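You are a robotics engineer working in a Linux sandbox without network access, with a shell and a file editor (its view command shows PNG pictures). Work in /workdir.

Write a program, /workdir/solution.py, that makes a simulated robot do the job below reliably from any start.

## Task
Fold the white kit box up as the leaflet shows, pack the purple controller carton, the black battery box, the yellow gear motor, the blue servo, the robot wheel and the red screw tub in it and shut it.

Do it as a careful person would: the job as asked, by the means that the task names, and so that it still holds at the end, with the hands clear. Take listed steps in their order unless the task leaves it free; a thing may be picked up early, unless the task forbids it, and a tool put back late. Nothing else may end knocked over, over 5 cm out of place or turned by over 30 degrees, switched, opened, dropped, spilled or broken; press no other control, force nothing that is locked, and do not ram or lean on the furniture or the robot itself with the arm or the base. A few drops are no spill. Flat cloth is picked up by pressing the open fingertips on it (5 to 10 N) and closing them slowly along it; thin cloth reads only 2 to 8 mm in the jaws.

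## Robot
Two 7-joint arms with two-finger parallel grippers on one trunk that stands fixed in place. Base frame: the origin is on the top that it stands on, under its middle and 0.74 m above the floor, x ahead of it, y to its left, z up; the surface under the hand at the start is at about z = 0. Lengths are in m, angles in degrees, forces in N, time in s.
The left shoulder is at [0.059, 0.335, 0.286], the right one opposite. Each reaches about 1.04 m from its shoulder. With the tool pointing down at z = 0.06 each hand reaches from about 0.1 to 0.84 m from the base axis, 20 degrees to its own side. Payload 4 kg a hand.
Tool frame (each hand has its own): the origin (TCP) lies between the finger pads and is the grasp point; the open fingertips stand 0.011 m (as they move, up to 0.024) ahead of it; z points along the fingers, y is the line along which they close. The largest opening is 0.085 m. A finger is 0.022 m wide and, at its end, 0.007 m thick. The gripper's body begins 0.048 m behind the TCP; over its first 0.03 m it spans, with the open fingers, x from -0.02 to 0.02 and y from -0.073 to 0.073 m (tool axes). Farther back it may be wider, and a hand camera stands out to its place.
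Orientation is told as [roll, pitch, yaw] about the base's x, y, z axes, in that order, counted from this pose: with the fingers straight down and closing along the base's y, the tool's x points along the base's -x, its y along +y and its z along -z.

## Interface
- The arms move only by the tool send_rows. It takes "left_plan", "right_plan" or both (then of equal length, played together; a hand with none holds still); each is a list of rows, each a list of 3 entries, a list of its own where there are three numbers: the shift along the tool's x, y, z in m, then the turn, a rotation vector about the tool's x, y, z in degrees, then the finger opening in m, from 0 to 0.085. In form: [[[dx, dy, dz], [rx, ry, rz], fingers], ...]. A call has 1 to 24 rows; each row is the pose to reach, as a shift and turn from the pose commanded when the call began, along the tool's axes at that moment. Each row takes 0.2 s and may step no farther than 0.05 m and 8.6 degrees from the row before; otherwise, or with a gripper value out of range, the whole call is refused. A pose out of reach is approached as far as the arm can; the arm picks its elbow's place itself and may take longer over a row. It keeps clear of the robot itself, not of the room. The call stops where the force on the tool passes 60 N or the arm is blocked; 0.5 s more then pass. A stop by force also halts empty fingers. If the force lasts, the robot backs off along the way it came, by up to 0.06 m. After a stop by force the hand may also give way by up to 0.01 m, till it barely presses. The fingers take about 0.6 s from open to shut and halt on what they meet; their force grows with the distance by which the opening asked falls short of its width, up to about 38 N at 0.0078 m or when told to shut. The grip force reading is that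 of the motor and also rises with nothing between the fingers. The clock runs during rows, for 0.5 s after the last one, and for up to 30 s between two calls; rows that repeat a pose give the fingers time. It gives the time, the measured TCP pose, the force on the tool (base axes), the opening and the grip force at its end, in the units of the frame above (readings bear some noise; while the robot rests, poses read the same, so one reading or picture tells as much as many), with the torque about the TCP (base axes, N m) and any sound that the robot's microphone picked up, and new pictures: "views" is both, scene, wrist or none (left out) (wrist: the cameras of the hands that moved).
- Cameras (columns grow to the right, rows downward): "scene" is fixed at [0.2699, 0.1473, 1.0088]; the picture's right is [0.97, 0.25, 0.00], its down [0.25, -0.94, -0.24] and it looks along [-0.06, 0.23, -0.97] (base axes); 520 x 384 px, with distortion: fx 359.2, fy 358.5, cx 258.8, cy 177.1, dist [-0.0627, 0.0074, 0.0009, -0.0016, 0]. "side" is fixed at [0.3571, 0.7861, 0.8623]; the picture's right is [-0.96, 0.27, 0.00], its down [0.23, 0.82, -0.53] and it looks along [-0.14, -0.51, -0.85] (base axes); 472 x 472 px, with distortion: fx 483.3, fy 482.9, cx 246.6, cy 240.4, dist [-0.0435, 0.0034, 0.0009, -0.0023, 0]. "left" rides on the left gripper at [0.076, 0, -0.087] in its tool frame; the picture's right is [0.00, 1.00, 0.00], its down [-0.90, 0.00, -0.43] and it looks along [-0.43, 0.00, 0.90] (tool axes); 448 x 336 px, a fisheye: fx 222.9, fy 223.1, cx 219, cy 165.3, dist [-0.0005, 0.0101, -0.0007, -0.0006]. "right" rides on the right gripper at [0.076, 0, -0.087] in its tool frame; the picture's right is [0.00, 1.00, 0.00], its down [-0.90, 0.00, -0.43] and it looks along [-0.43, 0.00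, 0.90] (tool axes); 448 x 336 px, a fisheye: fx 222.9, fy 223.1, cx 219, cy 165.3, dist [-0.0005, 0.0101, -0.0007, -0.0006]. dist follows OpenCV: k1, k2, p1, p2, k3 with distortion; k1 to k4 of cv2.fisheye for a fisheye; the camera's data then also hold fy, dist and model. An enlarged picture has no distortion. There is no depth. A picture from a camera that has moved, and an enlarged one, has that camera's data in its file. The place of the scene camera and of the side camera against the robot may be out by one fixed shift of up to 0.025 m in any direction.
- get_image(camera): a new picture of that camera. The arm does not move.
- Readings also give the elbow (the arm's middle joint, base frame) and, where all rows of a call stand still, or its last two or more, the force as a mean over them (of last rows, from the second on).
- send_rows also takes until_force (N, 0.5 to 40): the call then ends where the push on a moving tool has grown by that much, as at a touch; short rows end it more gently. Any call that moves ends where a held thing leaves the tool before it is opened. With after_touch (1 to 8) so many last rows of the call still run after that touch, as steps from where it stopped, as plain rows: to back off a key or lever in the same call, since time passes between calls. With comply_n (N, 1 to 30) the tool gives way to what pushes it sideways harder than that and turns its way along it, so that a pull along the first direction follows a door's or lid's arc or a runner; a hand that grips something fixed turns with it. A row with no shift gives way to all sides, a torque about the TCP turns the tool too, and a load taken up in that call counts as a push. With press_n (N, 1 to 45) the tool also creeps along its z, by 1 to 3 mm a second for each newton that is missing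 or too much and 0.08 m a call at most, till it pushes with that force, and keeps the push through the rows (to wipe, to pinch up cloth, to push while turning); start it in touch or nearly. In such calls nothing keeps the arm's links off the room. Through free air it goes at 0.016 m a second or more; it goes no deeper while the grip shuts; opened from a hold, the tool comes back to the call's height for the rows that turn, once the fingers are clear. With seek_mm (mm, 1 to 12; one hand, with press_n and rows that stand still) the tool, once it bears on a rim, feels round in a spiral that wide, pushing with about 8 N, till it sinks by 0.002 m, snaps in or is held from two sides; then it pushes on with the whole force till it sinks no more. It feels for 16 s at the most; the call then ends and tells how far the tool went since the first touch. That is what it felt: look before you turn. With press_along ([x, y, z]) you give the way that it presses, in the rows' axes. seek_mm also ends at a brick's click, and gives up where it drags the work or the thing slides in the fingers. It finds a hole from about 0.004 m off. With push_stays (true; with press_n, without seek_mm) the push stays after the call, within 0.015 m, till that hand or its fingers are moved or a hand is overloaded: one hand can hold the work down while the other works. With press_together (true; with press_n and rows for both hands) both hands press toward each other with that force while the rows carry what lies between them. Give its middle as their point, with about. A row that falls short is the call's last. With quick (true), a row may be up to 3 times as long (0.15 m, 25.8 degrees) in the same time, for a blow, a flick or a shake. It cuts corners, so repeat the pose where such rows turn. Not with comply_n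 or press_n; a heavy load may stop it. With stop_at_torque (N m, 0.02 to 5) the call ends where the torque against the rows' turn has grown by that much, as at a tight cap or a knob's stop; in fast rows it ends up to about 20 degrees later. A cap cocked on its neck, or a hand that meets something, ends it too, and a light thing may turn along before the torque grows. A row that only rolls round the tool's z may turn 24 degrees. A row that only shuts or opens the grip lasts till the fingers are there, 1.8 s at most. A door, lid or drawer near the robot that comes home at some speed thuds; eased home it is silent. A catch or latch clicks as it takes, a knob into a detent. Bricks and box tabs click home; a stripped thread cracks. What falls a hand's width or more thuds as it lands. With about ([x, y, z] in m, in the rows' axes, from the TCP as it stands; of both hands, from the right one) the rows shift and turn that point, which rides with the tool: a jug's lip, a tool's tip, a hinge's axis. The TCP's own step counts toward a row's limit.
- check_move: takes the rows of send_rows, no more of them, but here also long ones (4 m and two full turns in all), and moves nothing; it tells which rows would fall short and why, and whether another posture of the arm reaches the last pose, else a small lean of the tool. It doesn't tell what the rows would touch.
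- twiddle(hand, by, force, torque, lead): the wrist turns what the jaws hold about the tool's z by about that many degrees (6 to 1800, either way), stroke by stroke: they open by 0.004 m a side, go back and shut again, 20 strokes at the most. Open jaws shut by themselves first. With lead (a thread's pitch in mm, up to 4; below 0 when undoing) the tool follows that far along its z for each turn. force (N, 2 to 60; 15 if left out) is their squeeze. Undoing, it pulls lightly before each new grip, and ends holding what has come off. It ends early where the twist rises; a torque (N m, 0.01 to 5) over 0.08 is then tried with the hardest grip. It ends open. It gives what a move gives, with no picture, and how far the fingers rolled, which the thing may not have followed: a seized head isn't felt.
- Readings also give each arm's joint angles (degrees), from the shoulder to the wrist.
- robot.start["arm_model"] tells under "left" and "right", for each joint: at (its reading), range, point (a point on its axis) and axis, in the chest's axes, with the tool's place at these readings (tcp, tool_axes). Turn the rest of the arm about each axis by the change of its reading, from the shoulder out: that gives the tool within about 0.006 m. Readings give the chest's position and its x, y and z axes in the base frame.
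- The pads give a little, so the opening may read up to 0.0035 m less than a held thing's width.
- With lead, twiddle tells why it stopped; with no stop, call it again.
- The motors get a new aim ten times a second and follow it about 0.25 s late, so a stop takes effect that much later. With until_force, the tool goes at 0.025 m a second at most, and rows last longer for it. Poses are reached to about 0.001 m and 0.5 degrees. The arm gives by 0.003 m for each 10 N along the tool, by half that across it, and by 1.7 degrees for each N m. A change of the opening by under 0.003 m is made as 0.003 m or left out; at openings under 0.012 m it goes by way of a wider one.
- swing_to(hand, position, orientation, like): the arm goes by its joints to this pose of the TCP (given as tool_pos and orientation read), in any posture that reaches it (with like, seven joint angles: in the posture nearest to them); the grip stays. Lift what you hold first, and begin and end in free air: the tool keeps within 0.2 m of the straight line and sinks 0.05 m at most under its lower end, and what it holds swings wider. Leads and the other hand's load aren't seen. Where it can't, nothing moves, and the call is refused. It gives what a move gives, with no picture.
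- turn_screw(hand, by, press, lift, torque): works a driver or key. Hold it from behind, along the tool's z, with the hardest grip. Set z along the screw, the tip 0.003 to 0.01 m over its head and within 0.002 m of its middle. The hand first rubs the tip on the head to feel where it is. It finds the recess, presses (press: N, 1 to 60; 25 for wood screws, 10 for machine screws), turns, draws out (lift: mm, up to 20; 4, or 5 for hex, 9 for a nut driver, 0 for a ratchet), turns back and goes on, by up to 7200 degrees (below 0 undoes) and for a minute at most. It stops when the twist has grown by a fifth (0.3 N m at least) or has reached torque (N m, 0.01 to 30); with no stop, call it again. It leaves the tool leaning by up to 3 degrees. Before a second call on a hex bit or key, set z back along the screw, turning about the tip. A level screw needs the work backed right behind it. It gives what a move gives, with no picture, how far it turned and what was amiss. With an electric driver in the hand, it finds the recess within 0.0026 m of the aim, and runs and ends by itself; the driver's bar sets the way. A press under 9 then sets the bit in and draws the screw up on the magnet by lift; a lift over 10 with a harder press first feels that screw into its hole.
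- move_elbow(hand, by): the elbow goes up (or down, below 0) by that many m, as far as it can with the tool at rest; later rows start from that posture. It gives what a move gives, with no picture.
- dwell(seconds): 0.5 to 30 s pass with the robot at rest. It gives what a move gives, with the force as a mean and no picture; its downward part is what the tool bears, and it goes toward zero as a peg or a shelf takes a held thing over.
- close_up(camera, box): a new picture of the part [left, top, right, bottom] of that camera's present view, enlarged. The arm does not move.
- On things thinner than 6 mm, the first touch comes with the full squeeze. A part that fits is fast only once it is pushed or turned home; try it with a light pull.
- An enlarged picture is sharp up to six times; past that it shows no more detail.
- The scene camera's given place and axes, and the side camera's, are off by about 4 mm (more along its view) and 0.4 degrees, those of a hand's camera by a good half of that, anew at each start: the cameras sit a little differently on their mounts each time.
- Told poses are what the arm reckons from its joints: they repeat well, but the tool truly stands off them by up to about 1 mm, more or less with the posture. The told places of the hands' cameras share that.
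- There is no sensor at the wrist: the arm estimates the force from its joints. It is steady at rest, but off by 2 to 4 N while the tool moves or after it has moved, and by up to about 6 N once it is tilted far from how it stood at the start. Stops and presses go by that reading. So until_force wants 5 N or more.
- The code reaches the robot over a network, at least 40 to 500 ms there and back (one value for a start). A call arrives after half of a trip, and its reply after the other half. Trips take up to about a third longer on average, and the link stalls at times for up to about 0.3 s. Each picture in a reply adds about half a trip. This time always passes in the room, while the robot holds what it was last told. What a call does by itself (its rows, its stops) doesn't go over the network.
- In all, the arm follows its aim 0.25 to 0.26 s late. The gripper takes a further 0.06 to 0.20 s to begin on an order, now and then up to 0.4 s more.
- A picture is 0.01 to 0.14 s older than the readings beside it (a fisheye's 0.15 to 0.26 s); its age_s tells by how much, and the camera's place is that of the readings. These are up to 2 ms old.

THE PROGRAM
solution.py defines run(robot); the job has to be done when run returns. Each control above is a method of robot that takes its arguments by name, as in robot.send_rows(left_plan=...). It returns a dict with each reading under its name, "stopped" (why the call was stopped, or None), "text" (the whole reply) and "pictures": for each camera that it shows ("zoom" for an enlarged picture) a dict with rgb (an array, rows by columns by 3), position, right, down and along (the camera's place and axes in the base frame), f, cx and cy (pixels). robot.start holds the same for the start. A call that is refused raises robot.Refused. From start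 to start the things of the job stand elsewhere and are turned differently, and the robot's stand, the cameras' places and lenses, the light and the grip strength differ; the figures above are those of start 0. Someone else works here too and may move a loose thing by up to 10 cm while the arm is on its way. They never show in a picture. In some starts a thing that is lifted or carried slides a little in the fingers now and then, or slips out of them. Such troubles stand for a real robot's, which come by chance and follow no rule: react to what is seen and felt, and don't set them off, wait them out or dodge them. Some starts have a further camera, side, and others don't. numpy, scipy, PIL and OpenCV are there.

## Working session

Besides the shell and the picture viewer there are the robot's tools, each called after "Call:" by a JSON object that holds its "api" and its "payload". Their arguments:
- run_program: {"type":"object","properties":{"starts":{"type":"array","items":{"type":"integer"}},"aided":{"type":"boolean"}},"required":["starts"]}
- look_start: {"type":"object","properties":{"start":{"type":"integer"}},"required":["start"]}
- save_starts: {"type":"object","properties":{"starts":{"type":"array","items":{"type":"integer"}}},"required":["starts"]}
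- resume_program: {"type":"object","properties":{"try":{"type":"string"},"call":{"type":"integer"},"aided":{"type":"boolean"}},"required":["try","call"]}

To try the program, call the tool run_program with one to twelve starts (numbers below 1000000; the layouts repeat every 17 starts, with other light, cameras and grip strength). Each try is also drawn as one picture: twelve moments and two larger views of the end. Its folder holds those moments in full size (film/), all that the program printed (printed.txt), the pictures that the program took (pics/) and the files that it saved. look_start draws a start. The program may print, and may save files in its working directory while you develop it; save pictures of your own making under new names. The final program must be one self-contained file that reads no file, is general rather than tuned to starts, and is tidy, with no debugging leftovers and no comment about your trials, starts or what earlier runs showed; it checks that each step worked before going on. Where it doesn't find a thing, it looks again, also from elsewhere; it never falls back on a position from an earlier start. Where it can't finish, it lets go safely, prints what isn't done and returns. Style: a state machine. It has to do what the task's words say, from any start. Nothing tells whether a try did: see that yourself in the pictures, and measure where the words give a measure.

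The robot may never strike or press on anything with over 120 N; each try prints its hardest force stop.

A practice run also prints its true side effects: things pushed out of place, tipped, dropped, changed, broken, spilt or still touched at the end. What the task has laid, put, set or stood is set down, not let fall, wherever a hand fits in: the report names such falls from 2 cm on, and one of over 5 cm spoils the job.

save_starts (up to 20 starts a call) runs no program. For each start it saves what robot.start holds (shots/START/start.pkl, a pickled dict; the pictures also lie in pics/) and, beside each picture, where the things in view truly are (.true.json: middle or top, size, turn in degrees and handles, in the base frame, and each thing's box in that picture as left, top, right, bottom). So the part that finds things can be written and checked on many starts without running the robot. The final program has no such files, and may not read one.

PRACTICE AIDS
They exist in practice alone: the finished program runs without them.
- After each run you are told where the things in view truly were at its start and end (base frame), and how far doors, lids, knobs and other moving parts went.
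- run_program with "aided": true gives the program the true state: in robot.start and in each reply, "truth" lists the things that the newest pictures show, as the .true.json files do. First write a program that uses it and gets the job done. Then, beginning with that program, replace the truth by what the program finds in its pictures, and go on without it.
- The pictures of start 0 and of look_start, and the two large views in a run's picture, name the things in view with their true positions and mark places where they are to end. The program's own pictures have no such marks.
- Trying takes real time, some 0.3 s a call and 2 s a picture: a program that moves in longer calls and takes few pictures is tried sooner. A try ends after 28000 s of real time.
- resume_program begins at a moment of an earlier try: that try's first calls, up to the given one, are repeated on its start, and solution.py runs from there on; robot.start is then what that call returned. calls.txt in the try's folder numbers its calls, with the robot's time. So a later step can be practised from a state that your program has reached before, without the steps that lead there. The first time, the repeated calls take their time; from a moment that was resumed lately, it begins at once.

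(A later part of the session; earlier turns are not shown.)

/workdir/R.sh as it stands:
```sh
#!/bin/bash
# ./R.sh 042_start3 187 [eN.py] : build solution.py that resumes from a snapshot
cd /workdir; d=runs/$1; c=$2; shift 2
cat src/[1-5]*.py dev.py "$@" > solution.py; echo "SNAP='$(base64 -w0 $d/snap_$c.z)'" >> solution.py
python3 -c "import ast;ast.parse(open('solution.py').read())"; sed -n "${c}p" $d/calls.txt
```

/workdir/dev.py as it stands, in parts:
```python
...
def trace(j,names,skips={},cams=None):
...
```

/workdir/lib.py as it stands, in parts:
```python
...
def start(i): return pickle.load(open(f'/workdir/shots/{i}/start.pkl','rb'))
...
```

```bash
cd /workdir && cat e23.py e26.py pic.py; ls runs/049_start24 | tr '\n' ' '; tail -12 runs/049_start24/log.txt | cut -c1-200; tail -22 runs/049_start18/log.txt | cut -c1-200 | head -5; grep -n "FOLD lid\|FOLD back" runs/049_start*/log.txt | cut -c1-140
```

```text
def dev_hook(j):
    f=j.hands.follow; names=['front wall','wall top','inner wall']
    def follow(ways,**k):
        (h,way),*more=ways.items()
        if more or not j.unchecked or (len(way)>11 and not TRACE_ALL): return f(ways,**k)
        for i,p in enumerate(way):
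            f({h:[p]},**k); q=j.hands.pose(h); tip=j.box.local(q.position+tip_ahead(q.width)*q.axes[:,2])
            log('  %s %2d tip %s w%.1f F%s'%(h[0],i,(tip*1000).round().astype(int),q.width*1000,(j.hands.push(h)@j.box.axes).round().astype(int)),truth(j,*names,cams=(j.plan[1].hand,)))
        return True
    j.hands.follow=follow
    c=j.check
    def check():
        n=j.unchecked; r=c()
        if n=='inner wall': raise Enough
        return r
    j.check=check
TRACE_ALL=False
def dev_hook(j):
    if int(abs(j.hands.reading['left_tool_pos'][0])*1e4)%2: j.eyes.fixed=['scene']; log('NO SIDE')
# pic.py out-cols run:call[:cam] ... : picture taken at a get_image call (or the next one after it)
import sys,glob,re,cv2,lib,os
def pics_of(run):
    calls=[l.split() for l in open(f'runs/{run}/calls.txt')]; ids=[int(c[0]) for c in calls if c[3]=='get_image']
    fs=sorted(f for f in glob.glob(f'runs/{run}/pics/*.png') if not os.path.basename(f).startswith('000'))
    return list(zip(ids,fs))
if __name__=='__main__':
    ims=[]
    for a in sys.argv[2:]:
        run,call,*cam=a.split(':'); run=os.path.basename(glob.glob(f'runs/{int(run.split("_")[0]):03d}_start{run.split("_")[1]}')[0])
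        c,f=[(c,f) for c,f in pics_of(run) if c>=int(call) and (cam[0] in f if cam else 'left' in f or 'right' in f)][0]
        im=cv2.imread(f); sc=float(os.environ.get('SC',1)); im=cv2.resize(im,None,fx=sc,fy=sc,interpolation=cv2.INTER_AREA)
        ims.append(cv2.putText(im,'%s:%d'%(run[9:],c),(4,16),0,0.55,(0,255,255),1))
    cv2.imwrite('v/a.png',lib.grid(ims,int(sys.argv[1])))
calls.txt film film.png log.txt pics printed.txt res.pkl snap_110.z snap_127.z snap_138.z snap_155.z snap_171.z snap_191.z snap_202.z snap_218.z snap_233.z snap_249.z snap_254.z snap_272.z snap_290.z snap_310.z snap_32.z snap_329.z snap_334.z snap_352.z snap_361.z snap_385.z snap_397.z snap_415.z snap_448.z snap_50.z snap_60.z snap_76.z snap_93.z solution.py FOLD lid t=834 call=415 m8 l z[-0.4 -0.2] x[ 0.9 -0.1] @[-10 250] | 
     lesc seen box 285,269,0 d1.1 err 0.0,-1.1,0.2 bw=80/48 ld=56/45 rbe=78/89
SHUT lid t=853 call=422 
     leriscsi seen box 285,269,0 d0.8 err 0.9,-1.6,0.3 wt=4/90 ld=40/48 lbe=80/90 rbe=78/89
CHECK lid t=871 call=429 
     leriscsi lost box 285,269,0 d13.9 err -23.0,203.5,-47.7 bw=89/54 ld=91/49 tf=88/53 lbe=80/94 rbe=78/94
     lescsi lost box 285,269,0 d13.9 err -23.0,203.5,-47.7 bw=89/50 ld=91/46 tf=88/53 lbe=80/94 rbe=78/94
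     lescsi lost box 285,269,0 d13.9 err -23.0,203.5,-47.7 bw=89/50 ld=91/46 tf=88/53 rbe=78/94
     riscsi lost box 285,269,0 d13.9 err -23.0,203.5,-47.7 bw=89/50 ld=91/46 tf=88/53 rbe=78/94
   -> OK bw=89/50 ld=91/46 tf=88/53 rbe=78/94 pinch 0.0 moved 206,48  votes [-1 -1 -1 -1 -1 -1  0]
The box is folded, packed and shut.
END t=897
CHECK lid t=949 call=438 
     leriscsi seen box 580,334,30 d1.0 err -0.5,-1.2,-0.5 TILT 2 wt=40/88 iw=143/92 rbe=93/115
   -> FAILED bw=68/? ld=51/? tf=56/? pinch 0.0 moved 95,-42 rbe:89>115 votes [-43854 -49368 -14886      0  -3605  -4285  -4870]
SLIDE lid t=953 call=443 
     move None
runs/049_start18/log.txt:145:FOLD back wall t=834 call=395 m18 l z[-0.3 -0. ] x[ 1. -0.] @[  0 270] | 
runs/049_start18/log.txt:150:FOLD lid t=864 call=407 m17 l z[-0.4 -0.2] x[ 0.9 -0.1] @[ 25 263] | 
runs/049_start18/log.txt:159:FOLD lid t=910 call=425 m7 l z[-0.4 -0.2] x[ 0.9 -0.1] @[ 25 250] | 
runs/049_start19/log.txt:173:FOLD back wall t=962 call=451 m24 l z[-0.3 -0. ] x[ 1. -0.] @[  0 270] | 
runs/049_start19/log.txt:178:FOLD back wall t=998 call=464 m24 l z[-0.3 -0. ] x[ 1. -0.] @[  0 270] | 
runs/049_start19/log.txt:183:FOLD back wall t=1027 call=476 m24 l z[-0.3 -0. ] x[ 1. -0.] @[  0 270] | 
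runs/049_start19/log.txt:188:FOLD back wall t=1058 call=488 m23 l z[-0.3 -0. ] x[ 1. -0.] @[  0 270] | 
runs/049_start19/log.txt:193:FOLD back wall t=1090 call=500 m22 l z[-0.3 -0. ] x[ 1. -0.] @[  0 270] | 
runs/049_start20/log.txt:140:FOLD back wall t=845 call=363 m24 l z[-0.3 -0. ] x[ 1. -0.] @[  0 270] | 
runs/049_start20/log.txt:145:FOLD back wall t=882 call=375 m23 l z[-0.3 -0. ] x[ 1. -0.] @[  0 270] | 
runs/049_start20/log.txt:150:FOLD back wall t=913 call=387 m23 l z[-0.3 -0. ] x[ 1. -0.] @[  0 270] | 
runs/049_start20/log.txt:155:FOLD back wall t=943 call=399 m23 l z[-0.3 -0. ] x[ 1. -0.] @[  0 270] | 
runs/049_start20/log.txt:160:FOLD back wall t=976 call=412 m21 l z[-0.3 -0. ] x[ 1. -0.] @[  0 270] | 
runs/049_start20/log.txt:165:FOLD lid t=1005 call=423 m23 l z[-0.4 -0.2] x[ 0.9 -0.1] @[-10 255] | 
runs/049_start23/log.txt:139:FOLD back wall t=795 call=375 m18 l z[-0.3 -0. ] x[ 1. -0.] @[ 35 270] | 
runs/049_start23/log.txt:144:FOLD lid t=826 call=387 m17 l z[-0.6 -0.2] x[ 0.8 -0.1] @[ -9 261] | 
runs/049_start24/log.txt:138:FOLD back wall t=764 call=385 m20 l z[-0.3 -0. ] x[ 1. -0.] @[  0 270] | 
runs/049_start24/log.txt:143:FOLD lid t=794 call=397 m22 l z[-0.4 -0.2] x[ 0.9 -0.1] @[-10 261] | 
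runs/049_start24/log.txt:150:FOLD lid t=834 call=415 m8 l z[-0.4 -0.2] x[ 0.9 -0.1] @[-10 250] | 
```

```bash
cd /workdir && cat > e27.py <<'E'
def dev_hook(j):
    trace(j,['back wall','lid','tuck flap','left wing','right wing'],{'lid':0},cams=('scene','side') if 'side' in j.robot.r.start['pictures'] or 1 else ('scene',))
    c=j.check
    def check():
        n=j.unchecked; r=c()
        raise Enough
    j.check=check
E
./R.sh 049_start24 397 e27.py; sed -n 138,150p runs/049_start24/log.txt | cut -c1-180
```

```text
397 795.9 s get_image
FOLD back wall t=764 call=385 m20 l z[-0.3 -0. ] x[ 1. -0.] @[  0 270] | 
     lesc seen box 281,287,0 d0.6 err 1.1,-0.6,0.0 
CHECK back wall t=794 call=393 
     leriscsi seen box 281,286,-1 d0.6 err 0.6,-0.5,-0.0 
   -> OK bw=17/17 pinch 0.0604 moved 1,0  votes [-2230 -3525 -9959     0]
FOLD lid t=794 call=397 m22 l z[-0.4 -0.2] x[ 0.9 -0.1] @[-10 261] | 
     lesc seen box 281,286,-1 d0.6 err 0.2,-0.4,-0.1 
SHUT lid t=812 call=403 
     leriscsi seen box 281,286,-1 d0.7 err 0.7,-0.3,-0.2 wt=12/90 lbe=86/93 rbe=84/90
CHECK lid t=831 call=410 
     leriscsi seen box 285,270,0 d0.8 err 0.1,-0.8,0.1 wt=9/90 iw=71/90
   -> FAILED bw=80/? ld=57/? tf=47/? pinch 0.0 moved 16,1  votes [-24545 -21508 -18613 -17239      0  -5572  -7107]
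FOLD lid t=834 call=415 m8 l z[-0.4 -0.2] x[ 0.9 -0.1] @[-10 250] | 
```

Call:
{"api": "resume_program", "payload": {"try": "049_start24", "call": 397, "aided": true}}

```text
start 24: the program ran to its end; ended at 860 s after 73 calls; force stops 0; side effects: kit box lid is still touched; picture: runs/050_start24/film.png
truly, at the start (base frame, m): white kit box middle [0.288, 0.365, 0.001], turned 143.0 degrees; purple controller carton middle [0.616, 0.633, 0.013], turned -127.0 degrees; white kit box inside top [0.288, 0.365, 0.002], turned 143.0 degrees; black battery box middle [0.562, 0.563, 0.013], turned -130.0 degrees; yellow gear motor middle [0.555, 0.679, 0.014], turned -126.0 degrees; blue servo middle [0.503, 0.608, 0.012], turned -129.0 degrees; robot wheel middle [0.495, 0.726, 0.013], turned -125.0 degrees; red screw tub middle [0.441, 0.656, 0.014], turned -128.0 degrees; goods tray middle [0.528, 0.645, 0.005], turned -128.0 degrees; box leaflet middle [0.524, 0.168, 0.133], turned -137.0 degrees; white kit box inner wall middle [0.384, 0.492, 0.001], turned to -0.0 degrees (shut 90.0, open 0.0); white kit box wall top middle [0.367, 0.469, 0.001], turned to -0.0 degrees (shut 90.0, open 0.0); white kit box front wall middle [0.35, 0.446, 0.001], turned to -0.0 degrees (shut 90.0, open 0.0); white kit box left lid wing middle [0.26, 0.133, 0.001], turned to 0.0 degrees (shut 90.0, open 0.0); white kit box right front ear middle [0.248, 0.523, 0.001], turned to -0.0 degrees (shut 90.0, open 0.0); white kit box left back ear middle [0.329, 0.208, 0.001], turned to 0.0 degrees (shut 90.0, open 0.0)
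truly, at the end (base frame, m): white kit box middle [0.284, 0.274, 0.001], turned -1.0 degrees; purple controller carton middle [0.331, 0.248, 0.011], turned 89.0 degrees; white kit box inside top [0.284, 0.276, 0.002], turned -1.0 degrees; black battery box middle [0.237, 0.298, 0.011], turned 89.0 degrees; yellow gear motor middle [0.289, 0.261, 0.012], turned 90.0 degrees; blue servo middle [0.341, 0.304, 0.01], turned -96.0 degrees; robot wheel middle [0.239, 0.247, 0.011], turned 2.0 degrees; red screw tub middle [0.289, 0.308, 0.012], turned 25.0 degrees; white kit box lid flap middle [0.283, 0.233, 0.154], turned to 45.9 degrees (shut 90.0, open 0.0); white kit box lid middle [0.284, 0.306, 0.104], turned to 53.1 degrees (shut 90.0, open 0.0); white kit box wall top middle [0.283, 0.202, 0.054], turned to 91.5 degrees (shut 90.0, open 0.0); white kit box left lid wing middle [0.187, 0.29, 0.092], turned to 92.0 degrees (shut 90.0, open 0.0); white kit box inner wall middle [0.283, 0.205, 0.028], turned to 87.7 degrees (shut 90.0, open 0.0); white kit box front wall middle [0.283, 0.199, 0.028], turned to 89.5 degrees (shut 90.0, open 0.0); white kit box right lid wing middle [0.381, 0.288, 0.092], turned to 92.4 degrees (shut 90.0, open 0.0); white kit box right front ear middle [0.355, 0.201, 0.028], turned to 89.6 degrees (shut 90.0, open 0.0)
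truly, parts that move: white kit box inner wall turns from 90 (shut) to 0 (open) degrees: -0 at the start, -0.1 to 102.7 on the way, 87.7 at the end; white kit box wall top turns from 90 (shut) to 0 (open) degrees: -0 at the start, -0.2 to 99.3 on the way, 91.5 at the end; white kit box front wall turns from 90 (shut) to 0 (open) degrees: -0 at the start, -0 to 89.8 on the way, 89.5 at the end; white kit box left lid wing turns from 90 (shut) to 0 (open) degrees: 0 at the start, 0 to 172 on the way, 92 at the end; white kit box right front ear turns from 90 (shut) to 0 (open) degrees: -0 at the start, -75.6 to 172 on the way, 89.6 at the end; white kit box left back ear turns from 90 (shut) to 0 (open) degrees: 0 at the start, -63.2 to 172 on the way, 93.4 at the end; white kit box back wall turns from 90 (shut) to 0 (open) degrees: -0 at the start, -0.3 to 90.5 on the way, 90.5 at the end; white kit box left side turns from 90 (shut) to 0 (open) degrees: 0 at the start, 0 to 161.1 on the way, 89.6 at the end
```

```bash
cd /workdir && cut -c1-170 runs/050_start24/log.txt
```

```text
FOLD lid t=795 call=397 m22 l z[-0.4 -0.2] x[ 0.9 -0.1] @[-10 261] | 
     lesc seen box 281,286,-1 d0.6 err 0.3,-0.5,-0.1 
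   0 tip [-10 295 121] w0.0 F[0 1 0] bw=17 ld=-1 tf=65 lw=92 rw=93 box -0.3,0.5,0.1 t0
   1 tip [-10 285  35] w0.0 F[-1  0  1] bw=17 ld=-1 tf=65 lw=92 rw=93 box -0.3,0.5,0.1 t0
   2 tip [-10 261  36] w0.0 F[ 0  1 -2] bw=18 ld=-1 tf=76 lw=92 rw=93 box -0.3,0.5,0.1 t0
   3 tip [-10 245  76] w0.0 F[1 0 0] bw=29 ld=1 tf=65 lw=92 rw=93 box -0.3,0.5,0.1 t0
   4 tip [-11 218 114] w0.0 F[ 2 -1  0] bw=41 ld=4 tf=65 lw=92 rw=93 box -0.3,0.5,0.1 t0
   5 tip [-11 184 143] w0.0 F[ 1  0 -1] bw=53 ld=6 tf=65 lw=92 rw=93 box -0.3,0.5,0.1 t0
   6 tip [-10 130 173] w0.0 F[ 0 -1 -1] bw=69 ld=8 tf=65 lw=92 rw=93 box -0.3,0.5,0.1 t0
   7 tip [-10  74 179] w0.0 F[ 1 -1 -2] bw=87 ld=8 tf=64 lw=92 rw=93 box -0.3,0.5,0.1 t0
SHUT lid t=823 call=425 
     leriscsi seen box 281,286,-1 d0.7 err 0.4,-0.2,-0.2 wt=11/90 lbe=86/93 rbe=83/90
   0 tip [-11  34 163] w0.0 F[ 2 -2 -4] bw=90 ld=22 tf=64 lw=92 rw=93 box -0.4,-2.8,-0.8 t0
   1 tip [-10  10 138] w0.0 F[ 1 -1 -3] bw=90 ld=39 tf=64 lw=92 rw=93 box -0.4,-2.8,-0.8 t0
   2 tip [-11  -8 103] w0.0 F[ 2 -1 -4] bw=90 ld=61 tf=64 lw=92 rw=93 box -0.4,-2.8,-0.8 t0
   3 tip [-11 -45 126] w85.0 F[ 1 -1 -3] bw=? ld=62 tf=64 lw=92 rw=93 box -0.4,-3.8,-0.8 t0
   4 tip [-11 -56 100] w85.0 F[ 2  1 -4] bw=? ld=63 tf=64 lw=92 rw=93 box -0.4,-3.8,-0.8 t0
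   5 tip [-11 -38  93] w46.0 F[ 2  1 -4] bw=? ld=71 tf=94 lw=92 rw=93 box -1.5,2.2,-0.8 t0
   6 tip [-11 -38  93] w46.0 F[ 2  1 -4] bw=? ld=71 tf=94 lw=92 rw=93 box -1.5,2.2,-0.8 t0
   7 tip [-11 -41  83] w47.9 F[  3  -6 -30] bw=? ld=75 tf=90 lw=92 rw=92 box -0.5,3.2,-0.8 t0
   8 tip [-10 -55  87] w73.0 F[  1  -3 -11] bw=? ld=71 tf=95 lw=92 rw=92 box 2.8,-9.7,0.2 t0
   9 tip [-10 -63  67] w71.1 F[ 1 -2 -8] bw=? ld=87 tf=30 lw=92 rw=? box 2.8,-12.7,0.2 t0
  10 tip [-10 -62  66] w71.4 F[  0  -3 -12] bw=? ld=88 tf=20 lw=92 rw=? box 2.8,-12.7,0.2 t0
  11 tip [-10 -64 150] w70.3 F[ 1 -1 -3] bw=? ld=56 tf=46 lw=92 rw=92 box 2.8,-12.7,0.2 t0
CHECK lid t=856 call=465 
     leriscsi seen box 283,274,0 d0.8 err -0.0,0.0,0.3 wt=9/92 iw=72/88 tf=40/46
   -> FAILED bw=80/? ld=59/? tf=40/? pinch 0.0 moved 0,0  votes [-23865 -20788 -17690 -16530      0  -5391  -6908]
ENOUGH
```

```bash
cd /workdir && cat > e27.py <<'E'
def dev_hook(j):
    trace(j,['back wall','lid','tuck flap'],{'lid':0},cams=('scene','side') if 'side' in j.robot.r.start['pictures'] else ('scene',))
    c=j.check
    def check():
        n=j.unchecked; r=c()
        raise Enough
    j.check=check
E
sed -i "s/if 'side' in j.robot.r.start\['pictures'\] else ('scene',)//" e27.py; ./R.sh 049_start19 451 e27.py
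```

```text
451 963.8 s get_image
```

Call:
{"api": "resume_program", "payload": {"try": "049_start19", "call": 451, "aided": true}}

```text
start 19: the program ran to its end; ended at 1028 s after 57 calls; force stops 0; side effects: none; picture: runs/051_start19/film.png
truly, at the start (base frame, m): white kit box middle [0.327, 0.381, 0.001], turned 117.0 degrees; purple controller carton middle [0.62, 0.603, 0.013], turned -132.0 degrees; white kit box inside top [0.326, 0.381, 0.002], turned 117.0 degrees; black battery box middle [0.561, 0.539, 0.013], turned -135.0 degrees; yellow gear motor middle [0.564, 0.655, 0.014], turned -131.0 degrees; blue servo middle [0.506, 0.589, 0.012], turned -134.0 degrees; robot wheel middle [0.509, 0.706, 0.013], turned -130.0 degrees; red screw tub middle [0.449, 0.642, 0.014], turned -133.0 degrees; box leaflet middle [0.534, 0.149, 0.133], turned -132.0 degrees; white kit box left back ear middle [0.297, 0.222, 0.001], turned to 0.0 degrees (shut 90.0, open 0.0); white kit box left lid wing middle [0.202, 0.183, 0.001], turned to 0.0 degrees (shut 90.0, open 0.0); white kit box left side middle [0.386, 0.268, 0.001], turned to 0.0 degrees (shut 90.0, open 0.0); white kit box right front ear middle [0.359, 0.541, 0.001], turned to -0.0 degrees (shut 90.0, open 0.0); white kit box right side middle [0.269, 0.494, 0.001], turned to 0.0 degrees (shut 90.0, open 0.0); white kit box right back ear middle [0.18, 0.448, 0.001], turned to 0.0 degrees (shut 90.0, open 0.0); white kit box left front ear middle [0.476, 0.315, 0.001], turned to -0.0 degrees (shut 90.0, open 0.0)
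truly, at the end (base frame, m): white kit box middle [0.281, 0.262, 0.001], turned -25.0 degrees; purple controller carton middle [0.314, 0.218, 0.011], turned -115.0 degrees; white kit box inside top [0.281, 0.263, 0.002], turned -25.0 degrees; black battery box middle [0.251, 0.312, 0.011], turned -115.0 degrees; yellow gear motor middle [0.271, 0.235, 0.012], turned -116.0 degrees; blue servo middle [0.338, 0.271, 0.01], turned 65.0 degrees; robot wheel middle [0.228, 0.261, 0.011], turned -42.0 degrees; red screw tub middle [0.3, 0.295, 0.012], turned 116.0 degrees; white kit box lid flap middle [0.399, 0.511, 0.045], turned to 64.6 degrees (shut 90.0, open 0.0); white kit box right lid wing middle [0.453, 0.401, 0.037], turned to 93.0 degrees (shut 90.0, open 0.0); white kit box lid middle [0.365, 0.441, 0.016], turned to -3.1 degrees (shut 90.0, open 0.0); white kit box left lid wing middle [0.279, 0.483, 0.037], turned to 92.7 degrees (shut 90.0, open 0.0); white kit box back wall middle [0.324, 0.353, 0.005], turned to 8.9 degrees (shut 90.0, open 0.0); white kit box right back ear middle [0.377, 0.295, 0.027], turned to 93.3 degrees (shut 90.0, open 0.0); white kit box left back ear middle [0.245, 0.357, 0.028], turned to 94.9 degrees (shut 90.0, open 0.0); white kit box right side middle [0.372, 0.219, 0.028], turned to 89.9 degrees (shut 90.0, open 0.0)
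truly, parts that move: white kit box left back ear turns from 90 (shut) to 0 (open) degrees: 0 at the start, -66.9 to 172 on the way, 94.9 at the end; white kit box left lid wing turns from 90 (shut) to 0 (open) degrees: 0 at the start, 0 to 172 on the way, 92.7 at the end; white kit box left side turns from 90 (shut) to 0 (open) degrees: 0 at the start, 0 to 162 on the way, 89.5 at the end; white kit box right front ear turns from 90 (shut) to 0 (open) degrees: -0 at the start, -76.7 to 172 on the way, 89.6 at the end; white kit box right side turns from 90 (shut) to 0 (open) degrees: 0 at the start, 0 to 165.5 on the way, 89.9 at the end; white kit box right back ear turns from 90 (shut) to 0 (open) degrees: 0 at the start, -82 to 172 on the way, 93.3 at the end; white kit box left front ear turns from 90 (shut) to 0 (open) degrees: -0 at the start, -66.7 to 172 on the way, 89.6 at the end; white kit box back wall turns from 90 (shut) to 0 (open) degrees: -0 at the start, -0.3 to 38.4 on the way, 8.9 at the end
```

```bash
cd /workdir && cut -c1-170 runs/051_start19/log.txt
```

```text
FOLD back wall t=963 call=451 m24 l z[-0.3 -0. ] x[ 1. -0.] @[  0 270] | 
     lesc seen box 283,268,-25 d0.8 err -0.3,0.9,-0.3 
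   0 tip [  0 273  94] w60.0 F[ 0  0 -2] bw=0 ld=0 tf=64 box 0.3,-0.9,0.3 t0
   1 tip [ -1 271  18] w60.0 F[ 1 -1  0] bw=0 ld=0 tf=64 box 0.3,-0.9,0.3 t0
   2 tip [ -1 271  19] w9.6 F[ 2 -1 -3] bw=0 ld=0 tf=80 box 0.3,-0.9,0.3 t0
   3 tip [ -1 271  19] w1.9 F[ 2 -1 -2] bw=0 ld=0 tf=88 box 0.4,1.3,0.3 t0
   4 tip [ -1 271  19] w1.9 F[ 2 -1 -2] bw=0 ld=0 tf=88 box 0.4,1.3,0.3 t0
   5 tip [ -1 262  68] w1.9 F[ 2  0 -2] bw=9 ld=8 tf=78 box 1.3,1.7,0.3 t0
   6 tip [  0 242 113] w1.9 F[ 1 -1 -1] bw=15 ld=12 tf=72 box 0.8,-1.9,0.3 t3
   7 tip [ -1 210 153] w1.9 F[ 2 -1 -2] bw=17 ld=12 tf=71 box -0.0,-16.6,0.3 t9
   8 tip [  0 169 184] w1.9 F[ 0 -2 -2] bw=20 ld=12 tf=70 box -0.0,-37.6,0.3 t14
   9 tip [ -1 121 202] w1.9 F[ 1  0 -1] bw=26 ld=12 tf=70 box 1.5,-66.7,0.3 t15
  10 tip [ -1  71 209] w1.9 F[ 2  0 -1] bw=38 ld=12 tf=68 box 0.9,-93.6,0.3 t11
  11 tip [ -1  71 209] w1.9 F[ 1 -1 -1] bw=38 ld=12 tf=68 box 0.9,-93.6,0.3 t11
  12 tip [ -1 147 195] w1.9 F[ 1 -2 -3] bw=32 ld=6 tf=68 box 0.7,-46.1,0.3 t12
  13 tip [ -1 212 153] w1.9 F[ 1 -3  0] bw=33 ld=6 tf=62 box 0.7,-6.3,0.3 t3
  14 tip [  0 211 154] w60.8 F[ 1 -1 -3] bw=9 ld=-3 tf=65 box 0.7,-6.3,0.3 t0
  15 tip [  0 196 213] w60.8 F[ 0 -1 -1] bw=9 ld=-3 tf=65 box 0.7,-6.3,0.3 t0
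CHECK back wall t=1023 call=504 
     lerisc seen box 281,263,-25 d0.8 err -0.1,1.4,-0.2 
   -> FAILED bw=9/? pinch 0.06 moved 0,0  votes [     0  -5315 -10961  -1470]
ENOUGH
```

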